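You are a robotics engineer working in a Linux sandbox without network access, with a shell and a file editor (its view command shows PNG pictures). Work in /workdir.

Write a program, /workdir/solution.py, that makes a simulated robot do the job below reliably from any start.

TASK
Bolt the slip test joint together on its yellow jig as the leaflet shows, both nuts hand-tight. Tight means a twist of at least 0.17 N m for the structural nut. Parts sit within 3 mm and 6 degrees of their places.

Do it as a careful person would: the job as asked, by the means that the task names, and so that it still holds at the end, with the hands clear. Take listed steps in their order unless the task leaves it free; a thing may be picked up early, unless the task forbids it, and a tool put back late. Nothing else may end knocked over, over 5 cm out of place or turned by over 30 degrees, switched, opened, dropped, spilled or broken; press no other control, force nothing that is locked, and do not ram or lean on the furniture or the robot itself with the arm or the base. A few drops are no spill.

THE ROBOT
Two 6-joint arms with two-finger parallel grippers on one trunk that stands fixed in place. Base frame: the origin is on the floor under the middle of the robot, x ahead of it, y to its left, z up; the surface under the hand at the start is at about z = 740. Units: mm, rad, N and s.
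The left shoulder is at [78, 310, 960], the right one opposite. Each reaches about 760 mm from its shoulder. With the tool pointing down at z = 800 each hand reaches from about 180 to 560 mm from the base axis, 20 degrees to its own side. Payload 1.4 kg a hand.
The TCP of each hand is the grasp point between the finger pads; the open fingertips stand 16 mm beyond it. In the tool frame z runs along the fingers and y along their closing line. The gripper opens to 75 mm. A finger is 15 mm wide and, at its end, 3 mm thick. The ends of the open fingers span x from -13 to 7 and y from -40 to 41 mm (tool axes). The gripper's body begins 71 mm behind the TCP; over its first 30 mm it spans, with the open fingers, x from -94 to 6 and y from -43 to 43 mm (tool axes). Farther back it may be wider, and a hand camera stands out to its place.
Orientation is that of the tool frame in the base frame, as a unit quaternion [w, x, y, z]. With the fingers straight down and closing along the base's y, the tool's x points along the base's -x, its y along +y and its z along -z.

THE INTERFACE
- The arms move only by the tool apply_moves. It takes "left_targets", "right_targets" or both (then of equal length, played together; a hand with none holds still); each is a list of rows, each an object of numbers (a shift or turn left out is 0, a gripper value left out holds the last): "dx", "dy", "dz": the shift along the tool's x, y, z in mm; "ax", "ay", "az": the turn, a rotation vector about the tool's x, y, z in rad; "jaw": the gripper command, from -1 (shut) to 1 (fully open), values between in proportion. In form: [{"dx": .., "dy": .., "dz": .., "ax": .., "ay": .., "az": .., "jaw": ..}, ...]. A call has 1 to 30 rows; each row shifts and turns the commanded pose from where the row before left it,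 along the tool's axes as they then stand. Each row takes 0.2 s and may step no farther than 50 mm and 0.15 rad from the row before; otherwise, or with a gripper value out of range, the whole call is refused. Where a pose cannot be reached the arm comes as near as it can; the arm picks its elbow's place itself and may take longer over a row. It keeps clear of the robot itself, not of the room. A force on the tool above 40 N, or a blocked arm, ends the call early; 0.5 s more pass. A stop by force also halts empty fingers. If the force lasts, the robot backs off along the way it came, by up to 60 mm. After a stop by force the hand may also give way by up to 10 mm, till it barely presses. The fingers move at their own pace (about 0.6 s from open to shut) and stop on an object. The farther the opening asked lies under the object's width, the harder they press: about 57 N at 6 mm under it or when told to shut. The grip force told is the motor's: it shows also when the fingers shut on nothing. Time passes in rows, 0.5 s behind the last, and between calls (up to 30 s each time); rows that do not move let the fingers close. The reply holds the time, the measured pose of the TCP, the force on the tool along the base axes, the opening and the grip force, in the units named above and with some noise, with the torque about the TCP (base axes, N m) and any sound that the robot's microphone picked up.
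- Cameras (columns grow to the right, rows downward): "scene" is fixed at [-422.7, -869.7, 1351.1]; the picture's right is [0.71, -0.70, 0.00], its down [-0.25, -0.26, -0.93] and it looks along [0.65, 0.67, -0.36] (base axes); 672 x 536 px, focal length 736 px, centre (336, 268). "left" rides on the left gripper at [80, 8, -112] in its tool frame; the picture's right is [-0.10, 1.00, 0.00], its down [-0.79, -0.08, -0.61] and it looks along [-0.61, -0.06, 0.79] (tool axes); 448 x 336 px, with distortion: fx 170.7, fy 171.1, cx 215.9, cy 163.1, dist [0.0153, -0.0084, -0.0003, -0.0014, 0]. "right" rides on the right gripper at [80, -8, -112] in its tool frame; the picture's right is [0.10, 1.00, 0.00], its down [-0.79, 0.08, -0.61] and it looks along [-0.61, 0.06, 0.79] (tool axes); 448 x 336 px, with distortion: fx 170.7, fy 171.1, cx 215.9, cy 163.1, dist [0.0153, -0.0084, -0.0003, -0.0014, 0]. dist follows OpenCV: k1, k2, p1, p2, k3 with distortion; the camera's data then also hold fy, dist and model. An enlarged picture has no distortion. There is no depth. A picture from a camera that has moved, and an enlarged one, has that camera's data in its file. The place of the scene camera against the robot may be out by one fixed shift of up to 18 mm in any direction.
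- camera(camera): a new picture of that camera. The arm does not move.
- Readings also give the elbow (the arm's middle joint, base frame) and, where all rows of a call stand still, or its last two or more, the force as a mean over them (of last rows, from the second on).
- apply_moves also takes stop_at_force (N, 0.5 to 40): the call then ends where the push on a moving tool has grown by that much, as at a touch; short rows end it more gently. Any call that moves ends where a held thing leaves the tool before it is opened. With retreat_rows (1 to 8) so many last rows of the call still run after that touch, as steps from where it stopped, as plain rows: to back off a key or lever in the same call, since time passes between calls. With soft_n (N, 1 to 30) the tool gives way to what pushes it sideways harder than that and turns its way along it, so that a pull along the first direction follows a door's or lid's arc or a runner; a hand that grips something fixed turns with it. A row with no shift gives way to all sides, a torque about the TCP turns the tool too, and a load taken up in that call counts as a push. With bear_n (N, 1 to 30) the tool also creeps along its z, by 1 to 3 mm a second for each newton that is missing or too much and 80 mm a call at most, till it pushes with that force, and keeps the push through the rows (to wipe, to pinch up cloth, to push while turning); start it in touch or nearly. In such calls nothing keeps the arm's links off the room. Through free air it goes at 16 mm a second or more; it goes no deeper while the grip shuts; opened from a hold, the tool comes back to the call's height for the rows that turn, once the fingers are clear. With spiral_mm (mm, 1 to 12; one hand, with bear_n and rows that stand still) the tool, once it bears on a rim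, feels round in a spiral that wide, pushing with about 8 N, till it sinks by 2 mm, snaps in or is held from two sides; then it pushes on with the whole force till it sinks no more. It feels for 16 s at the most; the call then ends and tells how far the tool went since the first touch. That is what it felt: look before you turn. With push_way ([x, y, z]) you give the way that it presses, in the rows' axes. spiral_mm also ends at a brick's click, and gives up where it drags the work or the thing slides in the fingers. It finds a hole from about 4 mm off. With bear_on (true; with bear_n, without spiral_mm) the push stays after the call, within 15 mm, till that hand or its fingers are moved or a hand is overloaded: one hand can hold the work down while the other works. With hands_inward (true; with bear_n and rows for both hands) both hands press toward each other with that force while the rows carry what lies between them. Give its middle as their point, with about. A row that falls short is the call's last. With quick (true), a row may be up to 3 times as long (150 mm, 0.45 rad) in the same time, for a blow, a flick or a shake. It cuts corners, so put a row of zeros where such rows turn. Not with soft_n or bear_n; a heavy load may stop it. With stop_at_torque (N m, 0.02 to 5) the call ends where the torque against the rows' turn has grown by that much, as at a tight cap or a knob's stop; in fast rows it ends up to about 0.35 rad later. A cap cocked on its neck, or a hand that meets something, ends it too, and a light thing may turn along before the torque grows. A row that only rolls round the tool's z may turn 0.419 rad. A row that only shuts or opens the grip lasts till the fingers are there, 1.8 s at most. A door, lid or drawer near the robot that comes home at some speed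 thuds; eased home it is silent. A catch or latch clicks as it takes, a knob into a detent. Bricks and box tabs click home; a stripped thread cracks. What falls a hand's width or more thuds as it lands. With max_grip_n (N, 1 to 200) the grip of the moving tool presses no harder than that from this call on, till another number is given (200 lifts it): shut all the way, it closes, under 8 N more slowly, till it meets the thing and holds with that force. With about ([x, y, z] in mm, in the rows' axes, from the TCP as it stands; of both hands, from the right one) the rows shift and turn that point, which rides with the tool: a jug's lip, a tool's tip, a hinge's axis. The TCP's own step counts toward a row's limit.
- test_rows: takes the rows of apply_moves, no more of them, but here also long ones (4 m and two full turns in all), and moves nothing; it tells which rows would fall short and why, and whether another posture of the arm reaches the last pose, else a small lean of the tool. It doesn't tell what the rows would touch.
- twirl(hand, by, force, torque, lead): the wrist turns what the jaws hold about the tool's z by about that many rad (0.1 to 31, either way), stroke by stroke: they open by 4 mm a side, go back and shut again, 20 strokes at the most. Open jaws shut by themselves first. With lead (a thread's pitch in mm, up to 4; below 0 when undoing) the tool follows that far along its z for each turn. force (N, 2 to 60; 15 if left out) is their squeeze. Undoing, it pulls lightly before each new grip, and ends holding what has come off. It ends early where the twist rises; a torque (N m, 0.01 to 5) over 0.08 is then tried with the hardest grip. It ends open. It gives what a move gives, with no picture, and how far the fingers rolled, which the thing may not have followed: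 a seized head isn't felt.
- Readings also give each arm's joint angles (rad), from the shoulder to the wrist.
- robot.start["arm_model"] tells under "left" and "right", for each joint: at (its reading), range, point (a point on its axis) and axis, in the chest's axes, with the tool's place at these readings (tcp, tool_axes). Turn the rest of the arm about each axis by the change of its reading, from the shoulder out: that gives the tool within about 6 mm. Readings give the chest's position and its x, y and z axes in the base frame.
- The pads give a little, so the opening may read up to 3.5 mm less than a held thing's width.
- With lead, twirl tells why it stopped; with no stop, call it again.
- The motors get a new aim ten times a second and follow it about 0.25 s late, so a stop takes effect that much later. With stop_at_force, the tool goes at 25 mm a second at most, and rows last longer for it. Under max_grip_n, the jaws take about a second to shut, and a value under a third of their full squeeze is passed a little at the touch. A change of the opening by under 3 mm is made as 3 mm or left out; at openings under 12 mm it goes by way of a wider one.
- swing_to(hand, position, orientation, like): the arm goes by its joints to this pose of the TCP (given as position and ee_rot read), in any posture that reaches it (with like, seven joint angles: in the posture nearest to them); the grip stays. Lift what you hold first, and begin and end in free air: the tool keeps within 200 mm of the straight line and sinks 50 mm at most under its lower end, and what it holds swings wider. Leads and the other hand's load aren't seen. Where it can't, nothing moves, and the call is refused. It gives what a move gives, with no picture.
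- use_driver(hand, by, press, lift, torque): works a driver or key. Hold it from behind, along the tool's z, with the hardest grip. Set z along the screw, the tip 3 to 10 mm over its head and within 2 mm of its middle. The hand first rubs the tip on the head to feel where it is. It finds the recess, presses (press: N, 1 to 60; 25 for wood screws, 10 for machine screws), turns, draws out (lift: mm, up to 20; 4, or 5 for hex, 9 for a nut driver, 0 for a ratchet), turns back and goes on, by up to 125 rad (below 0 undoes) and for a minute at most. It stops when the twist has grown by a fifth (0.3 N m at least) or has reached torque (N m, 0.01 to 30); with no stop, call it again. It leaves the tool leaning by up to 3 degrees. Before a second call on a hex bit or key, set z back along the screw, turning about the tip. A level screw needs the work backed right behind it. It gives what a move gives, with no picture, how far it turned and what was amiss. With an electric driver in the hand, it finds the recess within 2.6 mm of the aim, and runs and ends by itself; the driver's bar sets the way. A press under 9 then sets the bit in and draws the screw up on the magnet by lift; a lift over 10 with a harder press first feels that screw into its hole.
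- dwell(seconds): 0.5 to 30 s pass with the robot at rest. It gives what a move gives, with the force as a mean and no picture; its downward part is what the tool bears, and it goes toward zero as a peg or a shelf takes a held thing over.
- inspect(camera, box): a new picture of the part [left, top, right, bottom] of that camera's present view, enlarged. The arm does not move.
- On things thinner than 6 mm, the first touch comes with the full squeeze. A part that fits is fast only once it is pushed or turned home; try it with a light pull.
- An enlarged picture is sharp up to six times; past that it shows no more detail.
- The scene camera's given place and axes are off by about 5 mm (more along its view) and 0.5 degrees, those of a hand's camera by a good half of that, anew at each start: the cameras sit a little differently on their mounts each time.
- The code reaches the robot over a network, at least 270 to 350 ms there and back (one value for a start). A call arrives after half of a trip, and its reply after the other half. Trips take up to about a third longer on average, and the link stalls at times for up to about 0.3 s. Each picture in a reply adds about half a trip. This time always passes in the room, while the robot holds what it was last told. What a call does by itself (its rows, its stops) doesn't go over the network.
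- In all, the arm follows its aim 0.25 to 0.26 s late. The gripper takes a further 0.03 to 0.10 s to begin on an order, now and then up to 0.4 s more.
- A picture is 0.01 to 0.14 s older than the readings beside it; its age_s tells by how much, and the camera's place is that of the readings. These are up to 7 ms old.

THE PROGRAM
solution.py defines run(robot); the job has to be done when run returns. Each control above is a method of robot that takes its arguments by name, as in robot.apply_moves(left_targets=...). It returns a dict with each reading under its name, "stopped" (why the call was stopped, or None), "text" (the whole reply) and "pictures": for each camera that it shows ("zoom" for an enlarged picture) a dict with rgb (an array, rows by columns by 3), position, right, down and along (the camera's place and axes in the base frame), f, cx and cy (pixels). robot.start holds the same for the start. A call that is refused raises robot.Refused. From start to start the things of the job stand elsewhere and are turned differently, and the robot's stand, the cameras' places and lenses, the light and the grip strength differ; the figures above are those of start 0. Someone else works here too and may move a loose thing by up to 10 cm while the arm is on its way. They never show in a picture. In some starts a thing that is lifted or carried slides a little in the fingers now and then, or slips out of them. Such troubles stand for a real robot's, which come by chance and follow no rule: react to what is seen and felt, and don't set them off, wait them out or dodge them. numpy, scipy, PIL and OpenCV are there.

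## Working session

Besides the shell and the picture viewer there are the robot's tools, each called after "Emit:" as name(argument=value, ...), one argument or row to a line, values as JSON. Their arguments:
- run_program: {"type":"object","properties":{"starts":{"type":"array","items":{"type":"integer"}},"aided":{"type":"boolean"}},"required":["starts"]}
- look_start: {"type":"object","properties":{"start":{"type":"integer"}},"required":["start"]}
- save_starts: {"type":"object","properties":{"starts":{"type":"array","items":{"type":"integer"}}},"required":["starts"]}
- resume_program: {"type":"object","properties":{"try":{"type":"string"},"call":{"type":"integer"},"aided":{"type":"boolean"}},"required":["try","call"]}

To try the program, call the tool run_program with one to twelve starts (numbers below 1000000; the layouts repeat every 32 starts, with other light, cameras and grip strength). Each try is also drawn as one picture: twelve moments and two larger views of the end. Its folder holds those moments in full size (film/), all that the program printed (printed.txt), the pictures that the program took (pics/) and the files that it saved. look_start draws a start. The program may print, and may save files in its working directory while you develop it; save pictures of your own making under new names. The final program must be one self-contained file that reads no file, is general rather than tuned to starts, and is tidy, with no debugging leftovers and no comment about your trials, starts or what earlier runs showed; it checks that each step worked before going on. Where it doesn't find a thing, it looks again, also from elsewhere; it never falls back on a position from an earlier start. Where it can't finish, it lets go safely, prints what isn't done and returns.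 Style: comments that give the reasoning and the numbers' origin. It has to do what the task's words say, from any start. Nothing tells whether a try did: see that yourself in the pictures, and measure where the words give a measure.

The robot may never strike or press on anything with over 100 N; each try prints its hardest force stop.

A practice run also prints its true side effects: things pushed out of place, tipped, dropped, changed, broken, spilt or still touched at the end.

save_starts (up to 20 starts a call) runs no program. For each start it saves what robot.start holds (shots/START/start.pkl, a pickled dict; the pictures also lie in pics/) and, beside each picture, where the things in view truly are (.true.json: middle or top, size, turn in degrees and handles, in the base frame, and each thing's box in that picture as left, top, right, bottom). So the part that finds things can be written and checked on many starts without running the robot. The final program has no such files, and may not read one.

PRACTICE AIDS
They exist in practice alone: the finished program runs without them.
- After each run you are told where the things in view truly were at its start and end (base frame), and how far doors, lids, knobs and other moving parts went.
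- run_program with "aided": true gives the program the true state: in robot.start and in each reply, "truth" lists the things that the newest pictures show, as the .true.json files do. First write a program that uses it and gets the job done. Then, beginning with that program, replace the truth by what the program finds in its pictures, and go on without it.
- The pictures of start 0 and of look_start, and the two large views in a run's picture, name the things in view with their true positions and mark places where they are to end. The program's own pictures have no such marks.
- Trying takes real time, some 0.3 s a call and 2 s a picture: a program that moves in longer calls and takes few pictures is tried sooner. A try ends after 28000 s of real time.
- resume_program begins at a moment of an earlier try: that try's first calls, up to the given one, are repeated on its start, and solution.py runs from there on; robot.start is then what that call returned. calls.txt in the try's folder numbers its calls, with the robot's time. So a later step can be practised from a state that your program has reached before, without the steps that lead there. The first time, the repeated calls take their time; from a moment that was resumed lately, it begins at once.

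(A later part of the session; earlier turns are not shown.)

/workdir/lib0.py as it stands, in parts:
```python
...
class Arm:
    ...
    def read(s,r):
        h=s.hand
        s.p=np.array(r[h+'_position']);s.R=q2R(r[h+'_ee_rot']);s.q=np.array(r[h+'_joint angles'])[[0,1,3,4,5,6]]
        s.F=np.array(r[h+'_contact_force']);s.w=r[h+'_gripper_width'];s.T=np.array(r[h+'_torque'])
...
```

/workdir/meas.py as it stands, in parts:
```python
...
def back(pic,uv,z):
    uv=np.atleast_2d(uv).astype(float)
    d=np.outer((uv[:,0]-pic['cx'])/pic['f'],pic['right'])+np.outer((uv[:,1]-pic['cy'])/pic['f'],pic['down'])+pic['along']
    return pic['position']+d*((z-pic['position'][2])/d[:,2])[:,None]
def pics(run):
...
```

View /workdir/v/a.png

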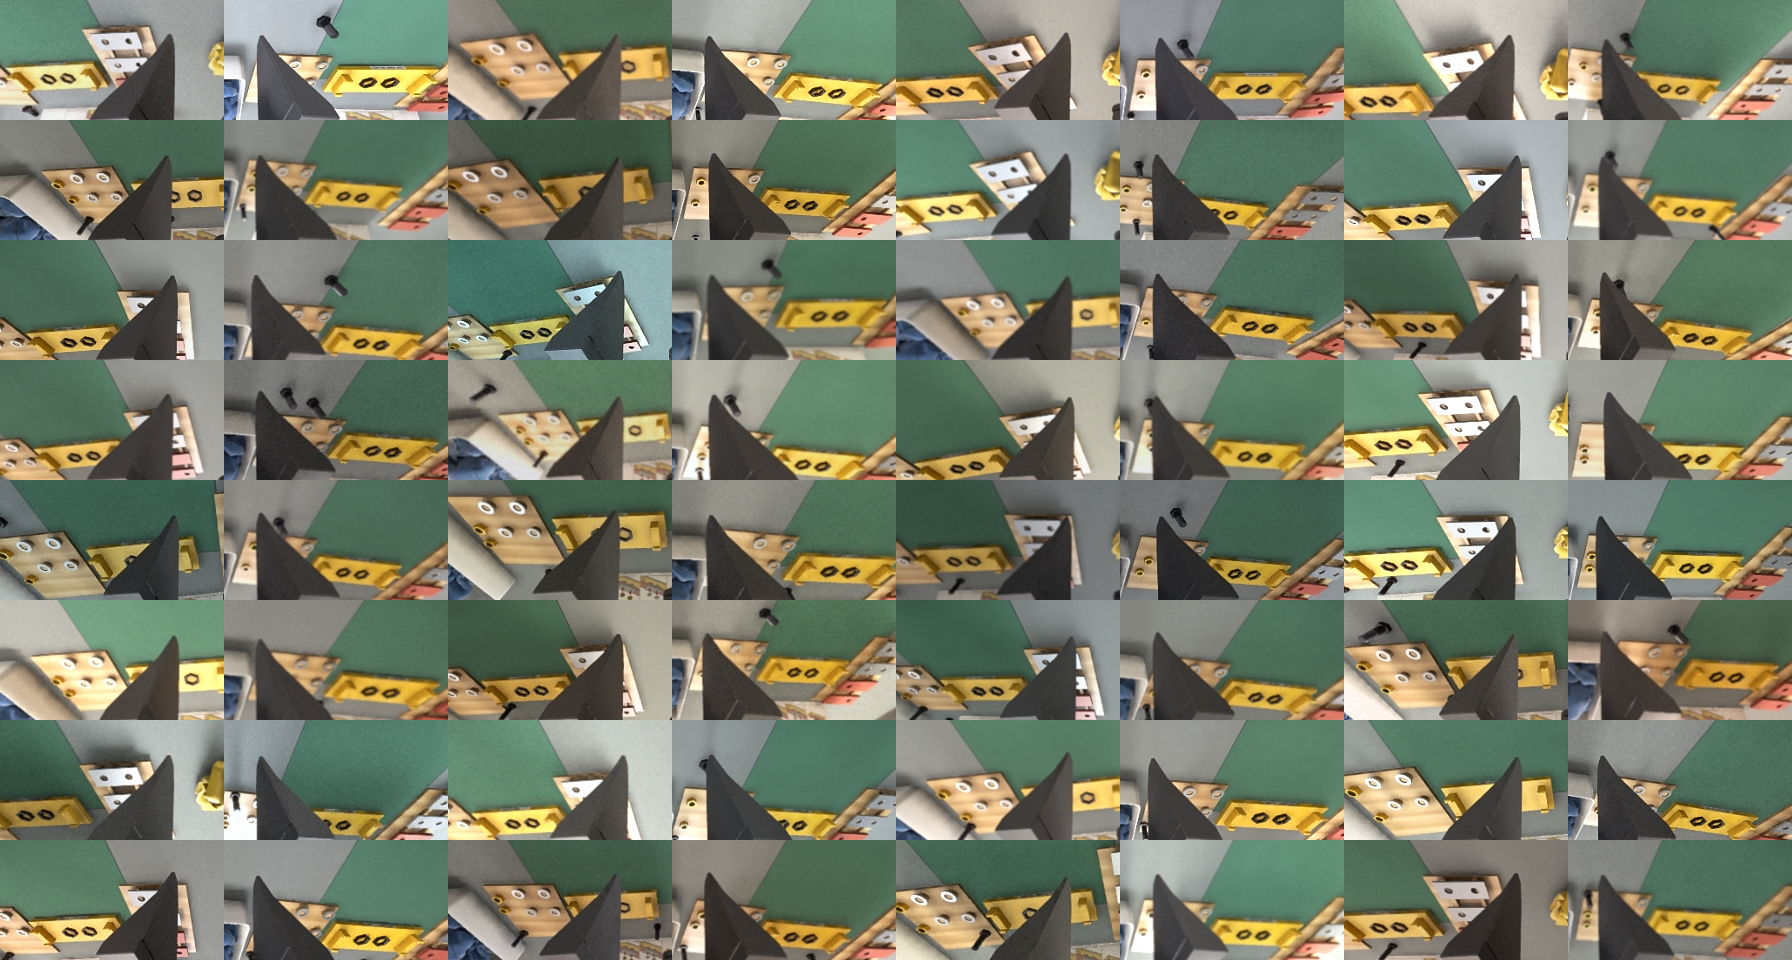

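```bash
mkdir -p /workdir/src; cd /workdir; cat > src/a_geom.py <<'E'
import cv2
import numpy as np
from scipy.spatial import ConvexHull
from scipy.spatial.transform import Rotation

# ---------------------------------------------------------------------------
# Rigid motions. A pose is a 4 x 4 matrix, lengths are mm, angles rad.
# ---------------------------------------------------------------------------

DEG = np.pi / 180
UP = np.array([0.0, 0.0, 1.0])


def unit(v):
    v = np.asarray(v, float)
    return v / np.maximum(np.linalg.norm(v, axis=-1, keepdims=True), 1e-9)


def rotation(vector):
    return Rotation.from_rotvec(vector).as_matrix()


def rotvec(matrix):
    return Rotation.from_matrix(matrix[:3, :3]).as_rotvec()


def pose(place=(0, 0, 0), turn=None):
    """The pose at a place; the turn is a matrix, or an angle about the vertical."""
    T = np.eye(4)
    T[:3, 3] = place
    if turn is not None:
        T[:3, :3] = turn if np.ndim(turn) else rotation(UP * turn)
    return T


def inverse(T):
    return pose(-T[:3, :3].T @ T[:3, 3], T[:3, :3].T)


def apply(T, points):
    return np.asarray(points, float) @ T[:3, :3].T + T[:3, 3]


def shifted(T, shift):
    return pose(T[:3, 3] + shift, T[:3, :3])


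def twist(step, pivot):
    """The motion that turns by step[3:] about the pivot and then shifts by step[:3]."""
    R = rotation(step[3:])
    return pose(pivot + step[:3] - R @ pivot, R)


def untwist(T, pivot):
    return np.r_[apply(T, pivot) - pivot, rotvec(T)]


def yaw_of(T):
    return np.arctan2(T[1, 0] - T[0, 1], T[0, 0] + T[1, 1])


def lean_of(T):
    return np.arccos(np.clip(T[2, 2], -1, 1))


def wrap(angle, period=2 * np.pi):
    return (angle + period / 2) % period - period / 2


def spread(*sigmas):
    """A covariance from three shifts (mm) and three turns (degrees)."""
    return np.diag((np.array(sigmas, float) * [1, 1, 1, DEG, DEG, DEG]) ** 2 + 1e-12)


# ---------------------------------------------------------------------------
# Shapes: edges to look for in pictures, and convex solids that hide them.
# ---------------------------------------------------------------------------

def rectangle(length, width, x=0.0, y=0.0):
    return np.array([(1, 1), (-1, 1), (-1, -1), (1, -1)]) * [length / 2, width / 2] + [x, y]


def polygon(sides, across_flats, x=0.0, y=0.0):
    """A regular polygon with a corner on the x axis."""
    angle = np.arange(sides) * 2 * np.pi / sides
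    radius = across_flats / 2 / np.cos(np.pi / sides)
    return np.c_[np.cos(angle), np.sin(angle)] * radius + [x, y]


def upright(outline, low, high):
    return np.vstack([np.c_[outline, np.full(len(outline), z)] for z in (low, high)])


def faces_of(corners):
    """The planes (n, d) of a convex body: n . p + d < 0 inside."""
    return np.unique(ConvexHull(corners).equations.round(6), axis=0)


class Shape:
    """Edge samples and solids in a thing's own frame.

    An edge sample is a row of: point, tangent, the normals of the two faces that meet
    there, the radius of its rounding, and its length. A rod's flank has no faces; its
    first normal is zero and its second one holds +1 or -1 for the side.
    """

    def __init__(self, step=1.0):
        self.step = step
        self.edges = np.zeros((0, 14))
        self.solids = []

    def add_edges(self, points, tangent, first, second, rounding, length):
        columns = [np.broadcast_to(v, points.shape) for v in (points, tangent, first, second)]
        columns.append(np.broadcast_to([rounding, length], (len(points), 2)))
        self.edges = np.vstack([self.edges, np.hstack(columns)])

    def line(self, a, b, first, second, rounding=0.0):
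        a, b = np.array(a, float), np.array(b, float)
        length = np.linalg.norm(b - a)
        count = max(1, int(length / self.step))
        points = a + np.outer((np.arange(count) + 0.5) / count, b - a)
        if np.any(first):
            first, second = unit(first), unit(second)
            points -= rounding * (first + second) / (1 + first @ second)
        self.add_edges(points, unit(b - a), first, second, rounding, length / count)

    def circle(self, x, y, z, diameter, first, second):
        """A level circle; the two faces' normals are given as (outward, upward)."""
        count = int(np.pi * diameter / self.step)
        angle = np.arange(count) * 2 * np.pi / count
        out = np.c_[np.cos(angle), np.sin(angle), 0 * angle]
        normals = [unit(out * n[0] + UP * n[1]) for n in (first, second)]
        self.add_edges(out * diameter / 2 + [x, y, z], np.cross(UP, out), *normals, 0.0,
                       np.pi * diameter / count)

    def rim(self, outline, z, first, second, rounding=0.0):
        """A level polygon; the normals as for a circle."""
        for a, b in zip(outline, np.roll(outline, -1, 0)):
            out = unit([b[1] - a[1], a[0] - b[0], 0])
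            self.line([*a, z], [*b, z], out * first[0] + UP * first[1],
                      out * second[0] + UP * second[1], rounding)

    def posts(self, outline, low, high, rounding=0.0, sign=1):
        """The upright edges of a prism, or with sign -1 of a hole."""
        sides = np.roll(outline, -1, 0) - outline
        out = sign * unit(np.c_[sides[:, 1], -sides[:, 0], 0 * sides[:, 0]])
        for i, corner in enumerate(outline):
            self.line([*corner, low], [*corner, high], out[i - 1], out[i], rounding)

    def solid(self, corners, holes=(), skin=0.25):
        """A body that hides what is behind it. It is shrunk so as not to hide its own edges."""
        thinner = np.array([0, 0, 0, skin])
        self.solids.append((np.array(corners, float), faces_of(corners) + thinner,
                            [faces_of(hole) - thinner for hole in holes]))

    def prism(self, outline, low, high, rounding=0.0, holes=()):
        self.rim(outline, high, (1, 0), (0, 1), rounding)
        self.rim(outline, low, (1, 0), (0, -1), rounding)
        self.posts(outline, low + rounding, high - rounding, rounding)
        self.solid(upright(outline, low, high), holes, 0.25 + 0.5 * rounding)

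    def flanks(self, x, y, diameter, low, high):
        for side in (1, -1):
            self.line([x, y, low], [x, y, high], np.zeros(3), np.full(3, side), diameter / 2)

    def rod(self, x, y, diameter, low, high, holes=()):
        self.circle(x, y, high, diameter, (1, 0), (0, 1))
        self.circle(x, y, low, diameter, (1, 0), (0, -1))
        self.flanks(x, y, diameter, low, high)
        self.solid(upright(polygon(16, diameter * 0.98, x, y), low, high), holes)

    def bore(self, x, y, diameter, low, high):
        """Adds a hole's rims, and returns the hole for the solid that has it."""
        self.circle(x, y, high, diameter, (-1, 0), (0, 1))
        self.circle(x, y, low, diameter, (-1, 0), (0, -1))
        return upright(polygon(16, diameter, x, y), low - 1, high + 1)

    def outline(self, eye):
        """The edge samples that face an eye: indices, points, and their outward directions."""
        P, T, A, B = (self.edges[:, i:i + 3] for i in (0, 3, 6, 9))
        rounding = self.edges[:, 12:13]
        sight = eye - P
        first, second = (A * sight).sum(1) > 0, (B * sight).sum(1) > 0
        flank = ~A.any(1)
        across = np.cross(T, sight)
        distance = np.linalg.norm(across, axis=1, keepdims=True) + 1e-9
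        across /= distance
        side = np.where(flank, B[:, 0], np.sign((across * (A + B)).sum(1)))[:, None]
        # A rounded edge shows where the line of sight grazes it, or else at its middle.
        sine = np.minimum(rounding / distance, 0.9)
        grazing = side * across * np.sqrt(1 - sine ** 2) + np.cross(across, T) * sine
        crease = (first & second & ~flank)[:, None]
        points = P + rounding * np.where(crease, unit(A + B), grazing)
        index = np.flatnonzero(first | second | flank)
        return index, points[index], np.where(crease, 0, side * across)[index]

    def hides(self, eye, points):
        """Which of the points lie behind or in this shape, seen from the eye."""
        rays = points - eye
        lengths = np.linalg.norm(rays, axis=1)
        hidden = np.zeros(len(points), bool)
        for corners, faces, holes in self.solids:
            middle = corners.mean(0)
            radius = np.linalg.norm(corners - middle, axis=1).max() + 4
            along = np.clip(rays @ (middle - eye) / lengths, 0, lengths)
            near = np.linalg.norm(eye + rays * (along / lengths)[:, None] - middle, axis=1) < radius
            near = np.flatnonzero(near & ~hidden)
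            if len(near):
                enter, leave = pierce(faces, eye, rays[near])
                hit = enter < leave
                for hole in holes:
                    first, last = pierce(hole, eye, rays[near])
                    hit &= (first > enter) | (last < leave)
                hidden[near] = hit
        return hidden


def pierce(faces, eye, rays):
    """The stretch of each ray, from 0 to 1, that runs inside a convex body."""
    slope = rays @ faces[:, :3].T
    slope[np.abs(slope) < 1e-9] = 1e-9
    meet = -(faces[:, :3] @ eye + faces[:, 3]) / slope
    return (np.maximum(np.where(slope < 0, meet, -np.inf).max(1), 0),
            np.minimum(np.where(slope > 0, meet, np.inf).min(1), 1))
E
cat > src/c_vision.py <<'E'

# ---------------------------------------------------------------------------
# Pictures, and fitting shapes to their edges.
# ---------------------------------------------------------------------------

BINS = 8  # edge directions that are told apart in the coarse search


class View:
    """A picture without distortion, with its camera's pose as the arm reads it."""

    def __init__(self, picture):
        axes = np.column_stack([picture[key] for key in ("right", "down", "along")])
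        self.camera = pose(picture["position"], Rotation.from_matrix(axes).as_matrix())
        self.focal = np.array([picture["f"], picture.get("fy", picture["f"])], float)
        self.centre = np.array([picture["cx"], picture["cy"]], float) - 0.5
        rgb = np.ascontiguousarray(picture["rgb"], np.uint8)
        self.size = np.array(rgb.shape[1::-1])
        valid = np.ones(rgb.shape[:2], np.uint8)
        if "dist" in picture:
            K = np.array([[self.focal[0], 0, self.centre[0]], [0, self.focal[1], self.centre[1]], [0, 0, 1]])
            maps = cv2.initUndistortRectifyMap(K, np.array(picture["dist"], float), None, K,
                                               tuple(map(int, self.size)), cv2.CV_32FC1)
            rgb = cv2.remap(rgb, *maps, cv2.INTER_CUBIC, borderMode=cv2.BORDER_REPLICATE)
            valid = cv2.remap(valid, *maps, cv2.INTER_NEAREST)
        else:
            # An enlarged picture is padded with black where the box has other proportions.
            valid[~rgb.any((1, 2))] = 0
            valid[:, ~rgb.any((0, 2))] = 0
        self.valid = cv2.erode(valid, np.ones((9, 9), np.uint8), borderValue=0) > 0
        self.rgb = rgb
        # The power lifts the faint edges on black parts toward those on bright ones.
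        tone = cv2.GaussianBlur(255 * (rgb.astype(np.float32) / 255 + 0.03) ** 0.7, (0, 0), 0.7)
        self.slopes = [cv2.Scharr(tone, cv2.CV_32F, *order, scale=1 / 32) for order in ((1, 0), (0, 1))]
        steep = np.sqrt((self.slopes[0] ** 2 + self.slopes[1] ** 2).mean(2))
        # Most of a picture is flat, so its gentler slopes tell the grain.
        self.faint = 0.7 + 2.2 * np.percentile(steep[self.valid], 35)
        self.gaps = None

    def pixels(self, points):
        """Pixel places and depths of points in the base frame."""
        local = (points - self.camera[:3, 3]) @ self.camera[:3, :3]
        depth = np.maximum(local[..., 2:], 1e-3)
        return local[..., :2] / depth * self.focal + self.centre, local[..., 2]

    def rays(self, pixels):
        flat = (np.asarray(pixels, float) - self.centre) / self.focal
        return np.concatenate([flat, np.ones(flat.shape[:-1] + (1,))], -1) @ self.camera[:3, :3].T

    def cells(self, pixels):
        """Row and column of the nearest pixel, and whether that is a part of the picture."""
        column = np.clip(pixels[..., 0] + 0.5, 0, self.size[0] - 1).astype(int)
        row = np.clip(pixels[..., 1] + 0.5, 0, self.size[1] - 1).astype(int)
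        return row, column, self.valid[row, column]

    def edge_gaps(self):
        """For each direction and pixel, how far off the next edge of that direction is."""
        if self.gaps is None:
            gx, gy = self.slopes
            xx, yy, xy = (gx * gx).mean(2), (gy * gy).mean(2), (gx * gy).mean(2)
            angle = 0.5 * np.arctan2(2 * xy, xx - yy)
            steep = np.sqrt(xx + yy)
            dx, dy = (np.int16(30 * steep * part) for part in (np.cos(angle), np.sin(angle)))
            edges = (cv2.Canny(dx, dy, 30 * self.faint, 60 * self.faint, L2gradient=True) > 0) & self.valid
            self.gaps = np.array([
                cv2.distanceTransform(np.uint8(~(edges & (np.abs(wrap(angle - k * np.pi / BINS, np.pi)) < 0.36))),
                                      cv2.DIST_L2, 3) for k in range(BINS)])
        return self.gaps

    def edges_across(self, pixels, normals, reach):
        """Places (px along each normal) and strengths of the edges within reach of some pixels."""
        steps = np.arange(-np.ceil(reach) - 1, np.ceil(reach) + 1.1, 0.5)
        tangents = normals[:, ::-1] * [-1, 1]
        gx = gy = 0
        for aside in (-1.0, 1.0):
            where = np.float32((pixels + aside * tangents)[:, None] + steps[:, None] * normals[:, None])
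            gx, gy = (total + cv2.remap(slope, where, None, cv2.INTER_CUBIC, borderMode=cv2.BORDER_REPLICATE) / 2
                      for total, slope in zip((gx, gy), self.slopes))
        across = ((gx * normals[:, :1, None] + gy * normals[:, 1:, None]) ** 2).mean(2)
        steep = np.sqrt(across)
        before, here, after = steep[:, :-2], steep[:, 1:-1], steep[:, 2:]
        peak = (here > before) & (here >= after)
        places = steps[1:-1] + peak * 0.25 * (before - after) / np.minimum(before - 2 * here + after, -1e-6)
        aligned = (across / ((gx ** 2 + gy ** 2).mean(2) + 1e-6))[:, 1:-1]
        return places, peak * here * aligned ** 4


class Contour:
    """Those edge samples of some placed shapes that a view can see, a few pixels apart."""

    def __init__(self, view, bodies, cover=(), limit=700):
        self.view = view
        eye = view.camera[:3, 3]
        parts = []
        for number, (shape, T) in enumerate(bodies):
            index, points, outward = shape.outline(apply(inverse(T), eye))
            along = shape.edges[index, 3:6] * shape.edges[index, 13:]
            parts.append(np.c_[apply(T, points), along @ T[:3, :3].T, outward @ T[:3, :3].T,
                               np.full(len(index), number)])
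        rows = np.vstack(parts)
        pixels, depth = view.pixels(rows[:, :3])
        inside = view.cells(pixels)[2] & (depth > 15)
        rows, pixels = rows[inside], pixels[inside]
        lengths = np.linalg.norm(view.pixels(rows[:, :3] + rows[:, 3:6])[0] - pixels, axis=1)
        spacing = max(2.5, lengths.sum() / limit)
        chosen = np.diff(np.cumsum(np.minimum(lengths / spacing, 1)) // 1, prepend=0) > 0
        rows = rows[chosen]
        for shape, T in list(cover) + list(bodies):
            back = inverse(T)
            rows = rows[~shape.hides(apply(back, eye), apply(back, rows[:, :3]))]
        self.points, self.along, self.outward, self.owner = rows[:, :3], rows[:, 3:6], rows[:, 6:9], rows[:, 9]
        pixels = view.pixels(self.points)[0]
        self.normals = unit(view.pixels(self.points + self.along)[0] - pixels)[:, ::-1] * [1, -1]

    def __len__(self):
        return len(self.points)

    def coarse_scores(self, turns, shifts, blur):
        """For many trial motions, how many samples then lie within about blur px of a fitting edge."""
        gaps = self.view.edge_gaps()
        points = self.points @ turns.transpose(0, 2, 1) + shifts[:, None]
        pixels = self.view.pixels(points)[0]
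        along = self.view.pixels(points + self.along @ turns.transpose(0, 2, 1))[0] - pixels
        direction = np.round(np.arctan2(-along[..., 0], along[..., 1]) * BINS / np.pi).astype(int) % BINS
        row, column, valid = self.view.cells(pixels)
        return np.where(valid, np.exp(-0.5 * (gaps[direction, row, column] / blur) ** 2), 0.25).sum(1)

    def pull(self, motion, pivot, blur):
        """How each sample's pixel moves with the pose, how far off its edge is, and the trust in that."""
        view = self.view
        points = apply(motion, self.points)
        pixels, depth = view.pixels(points)
        places, strength = view.edges_across(pixels, self.normals, 2.5 * blur + 0.5)
        near = np.exp(-0.5 * (places / blur) ** 2)
        clear = strength ** 2 / (strength ** 2 + view.faint ** 2)
        share = near * clear * np.sqrt(strength)
        best = (np.arange(len(places)), share.argmax(1))
        # Beside a far stronger edge, a weak one is mostly the halo that sharpening leaves.
        trust = (near * clear)[best] * np.minimum(1, 3 * strength[best] / (strength.max(1) + 1e-6))
        flat = (pixels - view.centre) / view.focal
        scaled = self.normals * view.focal
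        by_shift = (np.c_[scaled, -(scaled * flat).sum(1)] / depth[:, None]) @ view.camera[:3, :3].T
        return np.c_[by_shift, np.cross(points - pivot, by_shift)], places[best], trust * view.cells(pixels)[2]


class Fit:
    """The motion that lays shapes on their edges, its covariance, and how well they then fit."""

    def __init__(self, motion, covariance, trust, owner):
        self.motion, self.covariance = motion, covariance
        self.trust, self.owner = trust, owner
        self.count = len(trust)
        self.quality = trust.mean() if self.count >= 8 else 0.0

    def quality_of(self, number):
        mine = self.trust[self.owner == number]
        return mine.mean() if len(mine) >= 8 else None


def moved(bodies, motion):
    return [(shape, motion @ T) for shape, T in bodies]


def hunt(views, bodies, cover, pivot, prior, tries=500):
    """A few promising motions within the prior, by random search that narrows round the best."""
    random = np.random.default_rng(0)
    contours = [c for c in (Contour(view, bodies, cover, 260) for view in views) if len(c)]
    if not contours:
        return []
    root = np.linalg.cholesky(prior)
    J = np.vstack([c.pull(np.eye(4), pivot, 0.5)[0] for c in contours]) @ root
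    scatter = np.sqrt((J ** 2).sum(1).mean())
    if scatter < 1.5:
        return []
    count = sum(map(len, contours))
    # Directions that hardly show in the pictures may be searched in longer steps.
    values, vectors = np.linalg.eigh(J.T @ J / len(J))
    trials = random.normal(size=(3 * tries, 6)) * 1.3
    for blur in np.geomspace(max(scatter / 3, 1.5), 1.2, 5):
        steps = trials @ root.T
        turns = rotation(steps[:, 3:])
        shifts = pivot + steps[:, :3] - turns @ pivot
        score = sum(c.coarse_scores(turns, shifts, blur) for c in contours) / count
        score -= 0.004 * (trials ** 2).sum(1)
        best = []
        for i in np.argsort(-score)[:120]:
            if all(np.sqrt((((trials[i] - b) @ vectors) ** 2) @ values) > blur for b in best):
                best.append(trials[i])
                if len(best) == 8:
                    break
        stride = np.minimum(0.5 * blur / np.sqrt(np.maximum(values, 1e-9)), 0.6)
        children = np.repeat(best, tries // len(best), 0)
        trials = np.vstack([best, children + random.normal(size=children.shape) * stride @ vectors.T])
    return [twist(root @ b, pivot) for b in best[:3]]


def settle(views, bodies, cover, pivot, prior, motion, blurs):
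    """Gauss-Newton on the distances to the nearest edges, within an ever narrower band."""
    stiffness = np.linalg.inv(prior)
    information, trust, owner = stiffness, np.zeros(0), np.zeros(0)
    for band in blurs:
        contours = [c for c in (Contour(view, moved(bodies, motion), cover) for view in views) if len(c)]
        if not contours:
            break
        extra = np.eye(4)
        for blur in band:
            centre = apply(extra @ motion, pivot)
            J, off, trust = map(np.concatenate, zip(*(c.pull(extra, centre, blur) for c in contours)))
            # Neighbouring samples err together, so each counts as if good to 1.5 px only.
            weight = trust / max(1.5, blur) ** 2
            information = J.T @ (J * weight[:, None]) + stiffness
            step = np.linalg.solve(information, J.T @ (weight * off) - stiffness @ untwist(extra @ motion, pivot))
            extra = twist(step, centre) @ extra
        motion = extra @ motion
        owner = np.concatenate([c.owner for c in contours])
    return Fit(motion, np.linalg.inv(information), trust, owner)


def fit(views, bodies, cover, pivot, prior):
    """Moves the bodies together, about the pivot and within the prior, onto their edges."""
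    def merit(result):
        step = untwist(result.motion, pivot)
        return result.quality - 0.004 * step @ np.linalg.solve(prior, step)

    starts = [np.eye(4)] + hunt(views, bodies, cover, pivot, prior)
    rough = max((settle(views, bodies, cover, pivot, prior, motion, [(3, 2.5, 2, 1.5, 1.2)]) for motion in starts),
                key=merit)
    return settle(views, bodies, cover, pivot, prior, rough.motion, [(1.5, 1.2, 1.0, 1.0)])
E
cat > src/b_parts.py <<'E'

def jig_shape(base=15.,rnd=1.5,pk=9.,af=36.3,mouth=28.,inner=25.6,cy=107.,cw=16.,cl=69.,ch=35.,gap=52.,lug=6.,top=43.,cham=1.5):
    shape = Shape()
    shape.prism(rectangle(100, 260), 0, base, rnd)
    for side in (1, -1):
        outer, opening, seat = (polygon(6, size, 0, 30 * side) for size in (af, mouth, inner))
        shape.prism(outer, base, base+pk, holes=[upright(polygon(6, mouth-1, 0, 30*side), base - 1, base+pk + 1)])
        shape.rim(opening, base+pk, (-1, 0.6), (0, 1))
        shape.rim(seat, base, (-1, 0), (0, -1))
        shape.prism(rectangle(cl, cw, 0, cy * side), base, ch)
        for x in (1,-1):
            shape.posts(rectangle((cl-gap)/2,cw,x*(cl+gap)/4,cy*side),ch,ch+lug)
            shape.solid(upright(rectangle((cl-gap)/2,cw,x*(cl+gap)/4,cy*side),ch,ch+lug+1))
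    return shape
E
cat > dev.py <<'E'
import json,glob,pickle,os,sys,time
from PIL import Image
for _f in sorted(glob.glob('/workdir/src/[a-e]_*.py')): exec(compile(open(_f).read(),_f,'exec'))
np.set_printoptions(suppress=True,linewidth=200,precision=2)
def load(path):
    p=json.load(open(path[:-4]+'.json'));p['rgb']=np.array(Image.open(path).convert('RGB'));return p
def draw(view,bodies,cover=(),s=2,col=(255,0,255),img=None,limit=1500):
    if img is None: img=cv2.resize(view.rgb,None,fx=s,fy=s,interpolation=cv2.INTER_CUBIC)
    c=Contour(view,bodies,cover,limit)
    if len(c):
        for u in view.pixels(c.points)[0]: cv2.circle(img,(int(((u[0]+.5)*s-.5)*16),int(((u[1]+.5)*s-.5)*16)),10,col,-1,cv2.LINE_AA,4)
    return img
def sheet(imgs,cols,out='v/a.png'):
    h=max(i.shape[0] for i in imgs);w=max(i.shape[1] for i in imgs);rows=(len(imgs)+cols-1)//cols
    M=np.zeros((h*rows,w*cols,3),np.uint8)
    for k,i in enumerate(imgs): M[k//cols*h:k//cols*h+i.shape[0],k%cols*w:k%cols*w+i.shape[1]]=i
    Image.fromarray(M).save('/workdir/'+out)
E
cat > t1.py <<'E'
from dev import *
S=jig_shape()
ims=[]
for f,y in [('runs/003_start1/pics/005_zoom.png',50),('runs/005_start23/pics/002_zoom.png',100),('runs/006_start4/pics/015_right.png',0),('runs/006_start4/pics/032_zoom.png',0)]:
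    v=View(load(f));T=pose([550,y,740]);t=time.time()
    r=fit([v],[(S,T)],[],T[:3,3],spread(10,10,10,3,3,3))
    print(f,r.quality,r.count,untwist(r.motion,T[:3,3])/[1,1,1,DEG,DEG,DEG],time.time()-t,v.faint)
    ims.append(draw(v,[(S,r.motion@T)],s=896/v.size[0]))
sheet(ims,2)
E
python3 t1.py
```

```text
runs/003_start1/pics/005_zoom.png 0.5403890620174677 629 [ 15.56 -20.15  -0.06  -0.07  -0.33  -0.1 ] 0.5488941669464111 2.067186
runs/005_start23/pics/002_zoom.png 0.7908442214398383 679 [-1.35 -5.96 -7.44  0.29 -0.8   0.23] 0.5048034191131592 1.635041
runs/006_start4/pics/015_right.png 0.7177161362129304 482 [ 3.12 -6.45 -7.3  -0.78  0.38 -0.68] 0.3468019962310791 2.62042
runs/006_start4/pics/032_zoom.png 0.7288779771170255 668 [ 2.18 -9.53 -4.71 -1.42  1.36 -0.55] 0.40798187255859375 1.7205694
```

View /workdir/v/a.png

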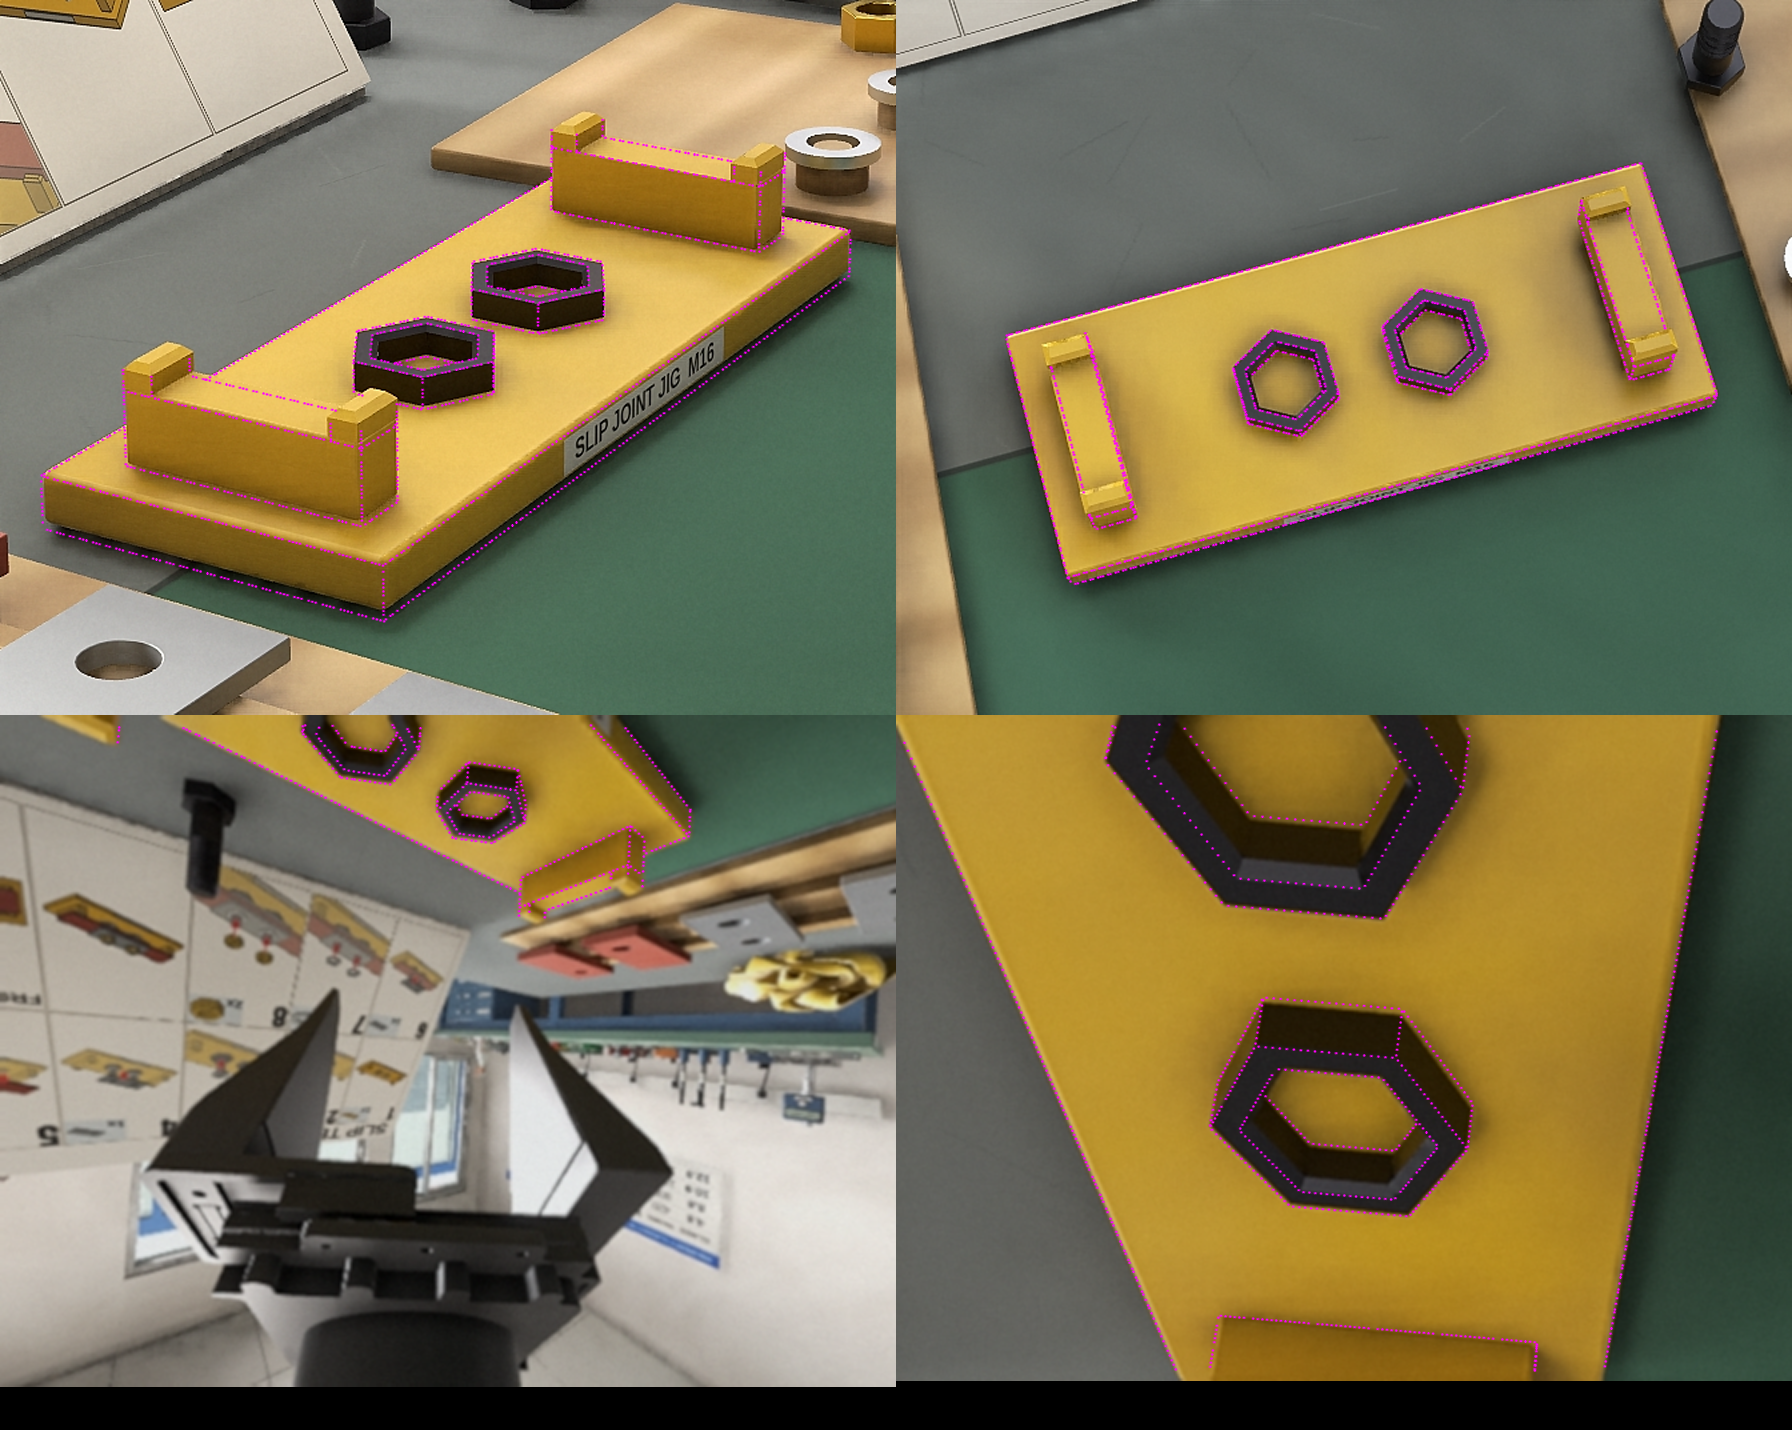

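```bash
cd /workdir; cat > src/b_parts.py <<'E'

def jig_shape(base=13.,rnd=1.5,pk=9.,af=36.3,mouth=28.,inner=25.6,cy=107.,cw=16.,cl=69.,ch=20.,gap=52.,lug=6.,cham=2.5,W=100.,L=260.,sp=30.,top=8.,bev=2.):
    shape = Shape()
    shape.prism(rectangle(W, L), 0, base, rnd)
    for side in (1, -1):
        outer, opening, seat = (polygon(6, size, 0, sp * side) for size in (af, mouth, inner))
        shape.prism(outer, base, base+pk, holes=[upright(polygon(6, mouth-1, 0, sp*side), base - 1, base+pk + 1)])
        shape.rim(opening, base+pk, (-1, 0.6), (0, 1))
        shape.rim(seat, base+pk-cham, (-1, 0), (-1, 0.6))
        shape.rim(seat, base, (-1, 0), (0, -1))
        shape.prism(rectangle(cl, cw, 0, cy * side), base, base+ch)
        for x in (1,-1):
            o=rectangle((cl-gap)/2,cw,x*(cl+gap)/4,cy*side);t=rectangle((cl-gap)/2-2*bev,cw,x*(cl+gap)/4,cy*side)
            shape.posts(o,base+ch,base+ch+lug)
            shape.rim(t,base+ch+top,(1,.5),(0,1))
            shape.solid(np.vstack([upright(o,base+ch,base+ch+lug),upright(t,base+ch,base+ch+top)]))
    return shape
E
cat > cal.py <<'E'
from dev import *
import inspect as _i
def tune(make,items,names,steps=(.6,.3,.15),prior=spread(5,5,5,1,1,1),fixed={}):
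    par={k:p.default for k,p in _i.signature(make).parameters.items()};par.update(fixed)
    def ev(par,upd=False):
        S=make(**par);q=0
        for it in items:
            v,T,cover=it
            r=settle([v],[(S,T)],cover,T[:3,3],prior,np.eye(4),[(1.5,1.2,1.,.8)])
            q+=r.quality
            if upd: it[1]=r.motion@T
        return q/len(items)
    for st in steps:
        best=ev(par,True);best=ev(par)
        for n in names:
            for sg in(1,-1):
                imp=False
                while True:
                    p=dict(par);p[n]+=sg*st;q=ev(p)
                    if q>best+1e-4: best=q;par=p;imp=True
                    else:break
                if imp: ev(par,True);best=ev(par);break
        print(st,round(best,4),{n:round(par[n],2) for n in names},flush=True)
    return par
E
cat > t1.py <<'E'
from cal import *
S=jig_shape()
F=[('runs/003_start1/pics/005_zoom.png',50),('runs/005_start23/pics/002_zoom.png',100),('runs/005_start23/pics/003_zoom.png',100),('runs/003_start1/pics/006_zoom.png',50),('runs/003_start1/pics/008_zoom.png',50),('runs/005_start0/pics/002_zoom.png',-50),('runs/005_start0/pics/003_zoom.png',-50)]
F+=[(f'runs/006_start{s}/pics/{n}_zoom.png',0) for s in(4,13) for n in('013','032','043','068','088','099') if os.path.exists(f'runs/006_start{s}/pics/{n}_zoom.png')]
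items=[]
for f,y in F:
    v=View(load(f));T=pose([550,y,740])
    r=fit([v],[(S,T)],[],T[:3,3],spread(10,10,10,2,2,2))
    print(f,round(r.quality,2),r.count)
    if r.quality>.5: items.append([v,r.motion@T,[]])
par=tune(jig_shape,items,'base rnd pk af mouth inner cham cy cw cl ch gap lug top bev W L'.split())
sheet([draw(v,[(jig_shape(**par),T)],s=896/v.size[0]) for v,T,_ in items[:1]+items[3:4]],2)
E
time python3 t1.py
```

```text
runs/003_start1/pics/005_zoom.png 0.63 632
runs/005_start23/pics/002_zoom.png 0.76 683
runs/005_start23/pics/003_zoom.png 0.83 699
runs/003_start1/pics/006_zoom.png 0.66 647
runs/003_start1/pics/008_zoom.png 0.77 634
runs/005_start0/pics/002_zoom.png 0.77 644
runs/005_start0/pics/003_zoom.png 0.63 651
runs/006_start4/pics/013_zoom.png 0.69 674
runs/006_start4/pics/032_zoom.png 0.72 676
runs/006_start4/pics/043_zoom.png 0.7 698
runs/006_start4/pics/068_zoom.png 0.81 688
runs/006_start4/pics/088_zoom.png 0.8 676
runs/006_start4/pics/099_zoom.png 0.78 699
runs/006_start13/pics/013_zoom.png 0.72 683
runs/006_start13/pics/032_zoom.png 0.72 670
runs/006_start13/pics/043_zoom.png 0.72 698
runs/006_start13/pics/068_zoom.png 0.71 686
runs/006_start13/pics/088_zoom.png 0.71 673
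runs/006_start13/pics/099_zoom.png 0.67 699
0.6 0.7434 {'base': 13.0, 'rnd': 0.9, 'pk': 8.4, 'af': 36.3, 'mouth': 28.0, 'inner': 25.6, 'cham': 1.9, 'cy': 107.0, 'cw': 17.2, 'cl': 67.8, 'ch': 20.0, 'gap': 51.4, 'lug': 5.4, 'top': 8.0, 'bev': 2.0, 'W': 100.0, 'L': 260.0}
0.3 0.7587 {'base': 13.0, 'rnd': 0.9, 'pk': 8.4, 'af': 36.3, 'mouth': 28.0, 'inner': 25.3, 'cham': 1.9, 'cy': 107.0, 'cw': 17.2, 'cl': 67.5, 'ch': 20.0, 'gap': 51.4, 'lug': 5.4, 'top': 7.7, 'bev': 2.0, 'W': 100.0, 'L': 260.3}
0.15 0.7858 {'base': 13.0, 'rnd': 1.2, 'pk': 8.25, 'af': 36.45, 'mouth': 27.85, 'inner': 25.15, 'cham': 1.75, 'cy': 107.0, 'cw': 17.2, 'cl': 67.35, 'ch': 20.0, 'gap': 51.25, 'lug': 5.55, 'top': 7.7, 'bev': 2.0, 'W': 100.15, 'L': 260.3}
real	1m39.289s
user	1m38.002s
sys	0m0.861s
```

View /workdir/v/a.png

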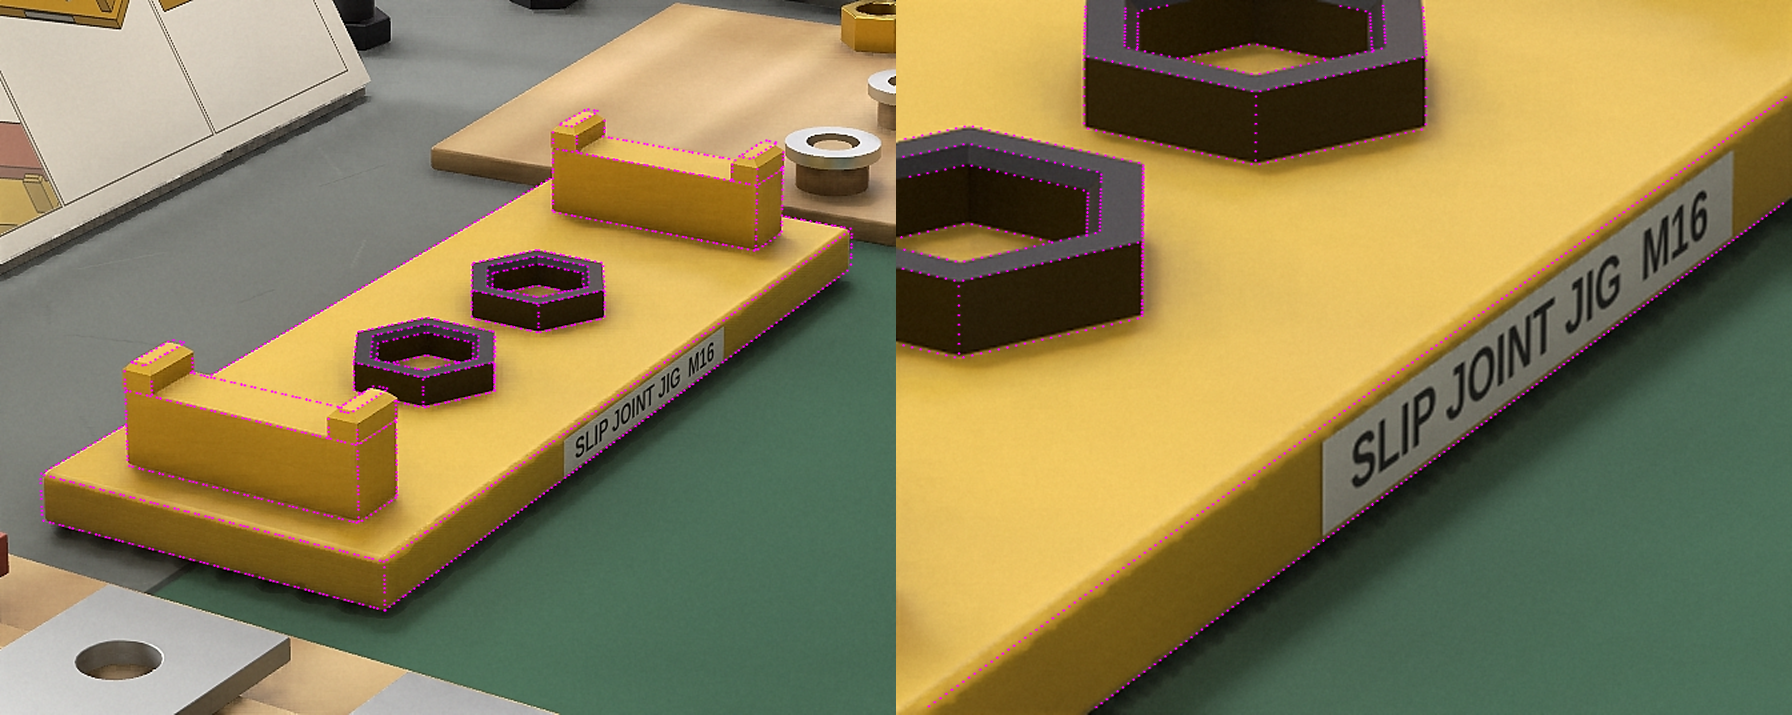

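```bash
cd /workdir; cat > src/b_parts.py <<'E'

# ---------------------------------------------------------------------------
# The parts. Sizes are those of the M16 set as measured in enlarged pictures.
# Each part's origin is the middle of its underside; long sides run along y.
# ---------------------------------------------------------------------------

def jig_shape():
    shape = Shape()
    shape.prism(rectangle(100, 260), 2, 15, 1.2)
    for side in (1, -1):
        outer, mouth, seat = (polygon(6, size, 0, 30 * side) for size in (36.4, 28, 25.1))
        shape.prism(outer, 15, 23.2, holes=[upright(polygon(6, 26, 0, 30 * side), 14, 24)])
        shape.rim(mouth, 23.2, (-1, 0.8), (0, 1))
        shape.rim(seat, 21.4, (-1, 0), (-1, 0.8))
        shape.rim(seat, 15, (-1, 0), (0, -1))
        shape.prism(rectangle(67.2, 17, 0, 107 * side), 15, 35)
        for x in (29.6, -29.6):
            foot, ridge = rectangle(8, 17, x, 107 * side), rectangle(4, 17, x, 107 * side)
            shape.posts(foot, 35, 40.5)
            shape.rim(ridge, 42.8, (1, 0.5), (0, 1))
            shape.solid(np.vstack([upright(foot, 35, 40.5), upright(ridge, 35, 42.8)]))
    return shape


def bolt_shape(af=24.,hh=10.,d=16.,ch=1.5,tipd=13.,rnd=.5,L=56.):
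    shape = Shape(0.5)
    shape.prism(polygon(6, af), 0, hh, rnd)
    shape.flanks(0, 0, d, hh, L-ch)
    shape.circle(0, 0, hh, d, (1, 0), (0, -1))
    shape.circle(0, 0, L-ch, d, (1, 0), (1, 1))
    shape.circle(0, 0, L, tipd, (1, 1), (0, 1))
    shape.solid(np.vstack([upright(polygon(16, d*.98), hh, L-ch), upright(polygon(16, tipd*.98), hh, L)]))
    return shape


def washer_shape(od=30.,bore=17.,h=4.):
    shape = Shape(0.5)
    shape.rod(0, 0, od, 0, h, [shape.bore(0, 0, bore, 0, h)])
    return shape


def nut_shape(af=24.,h=13.,bore=16.,rnd=.5):
    shape = Shape(0.5)
    shape.prism(polygon(6, af), 0, h, rnd, [shape.bore(0, 0, bore, 0, h)])
    return shape


def cover_shape(W=50.,L=116.,h=6.,bore=18.6,at=30.):
    shape = Shape(0.7)
    shape.prism(rectangle(W, L), 0, h, 0, [shape.bore(0, y, bore, 0, h) for y in (at, -at)])
    return shape


def pull_shape(W=50.,L=120.,h=10.,bore=18.6,at=32.):
    shape = Shape(0.7)
    shape.prism(rectangle(W, L), 0, h, 0, [shape.bore(0, at, bore, 0, h)])
    return shape


def rack_shape(h=8.,rnd=1.,at=36.,rw=10.,rl=280.):
    shape = Shape(1.5)
    shape.prism(rectangle(300, 170), 0, h, rnd)
    for y in (at, -at):
        shape.prism(rectangle(rl, rw, 0, y), h, 18)
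    return shape


def tray_shape(h=8.,rnd=1.,d=23.):
    shape = Shape(1.0)
    shape.prism(rectangle(220, 190), 0, h, rnd)
    for x in (-90,-20):
        for y in (0,70):
            shape.rod(x, y, d, h, 18)
    return shape
E
cat > t1.py <<'E'
from cal import *
def items(make,lst,cov=lambda T:[]):
    S=make();out=[]
    for f,p,yaw in lst:
        v=View(load(f));T=pose(p,yaw*DEG)
        r=fit([v],[(S,T)],cov(T),T[:3,3],spread(10,10,10,.5,.5,2))
        print(f,round(r.quality,2),r.count)
        out.append([v,r.motion@T,cov(r.motion@T)])
    return out
A='runs/005_start23/pics/';B='runs/005_start0/pics/';C='runs/003_start1/pics/'
ims=[]
def do(make,lst,names,show=0,cov=lambda T:[],**k):
    it=items(make,lst,cov);par=tune(make,it,names.split(),steps=(.4,.2,.1),prior=spread(3,3,3,.3,.3,2),**k)
    v,T,c=it[show];ims.append(draw(v,[(make(**par),T)],c,s=1.))
do(bolt_shape,[(B+'007_zoom.png',[360,-270,740],103+90),(A+'007_zoom.png',[409,-127,740],149+90),(A+'008_zoom.png',[634,-70,748],-32+90)],'hh d ch tipd rnd L')
do(washer_shape,[(C+'007_zoom.png',[461,-137,758],0),(C+'007_zoom.png',[531,-133,758],0),(A+'006_zoom.png',[470,-155,758],0),(A+'006_zoom.png',[540,-85,758],0),(B+'006_zoom.png',[483,-232,758],0)],'bore h')
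do(nut_shape,[(C+'007_zoom.png',[497,-283,748],170),(C+'007_zoom.png',[581,-280,748],16),(A+'006_zoom.png',[500,-230,748],67)],'h bore rnd')
do(cover_shape,[(A+'004_zoom.png',[507,358,758],-4),(A+'004_zoom.png',[428,364,758],-4),(C+'008_zoom.png',[435,296,758],-2)],'W h bore at')
do(pull_shape,[(A+'005_zoom.png',[667,347,758],-4),(C+'008_zoom.png',[595,291,758],178),(C+'008_zoom.png',[675,289,758],-2)],'W h bore at')
cv_=lambda T:[(cover_shape() if x<0 else pull_shape(),T@pose([x,0,18])) for x in(-120,-40,40,120)]
do(rack_shape,[(C+'008_zoom.png',[555,293,740],-2),(A+'004_zoom.png',[547,355,740],-4),(A+'005_zoom.png',[547,355,740],-4)],'h rnd at rw rl',cov=cv_)
cv_=lambda T:[(washer_shape(),T@pose([x,y,18])) for x in(-90,-20) for y in(0,70)]
do(tray_shape,[(C+'007_zoom.png',[554,-202,740],3),(B+'006_zoom.png',[568,-307,740],-4)],'h rnd d',cov=cv_)
sheet(ims[:1]+ims[2:3]+ims[5:],2)
E
time python3 t1.py | cut -c1-120
```

```text
runs/005_start0/pics/007_zoom.png 0.71 571
runs/005_start23/pics/007_zoom.png 0.76 488Traceback (most recent call last):
  File "/workdir/t1.py", line 15, in <module>
    do(bolt_shape,[(B+'007_zoom.png',[360,-270,740],103+90),(A+'007_zoom.png',[409,-127,740],149+90),(A+'008_zoom.png',[634,-70,748],-32+90)],'hh d ch tipd rnd L')
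    ~~^^^^^^^^^^^^^^^^^^^^^^^^^^^^^^^^^^^^^^^^^^^^^^^^^^^^^^^^^^^^^^^^^^^^^^^^^^^^^^^^^^^^^^^^^^^^^^^^^^^^^^^^^^^^^^^^^^^^^^^^^^^^^^^^^^^^^^^^^^^^^^^^^^^^^^^^^^^^^
  File "/workdir/t1.py", line 13, in do
    it=items(make,lst,cov);par=tune(make,it,names.split(),steps=(.4,.2,.1),prior=spread(3,3,3,.3,.3,2),**k)
  File "/workdir/t1.py", line 5, in items
    v=View(load(f));T=pose(p,yaw*DEG)
           ~~~~^^^
  File "/workdir/dev.py", line 6, in load
    p=json.load(open(path[:-4]+'.json'));p['rgb']=np.array(Image.open(path).convert('RGB'));return p
                ~~~~^^^^^^^^^^^^^^^^^^^
FileNotFoundError: [Errno 2] No such file or directory: 'runs/005_start23/pics/008_zoom.json'

real	0m1.608s
user	0m1.418s
sys	0m0.201s
```

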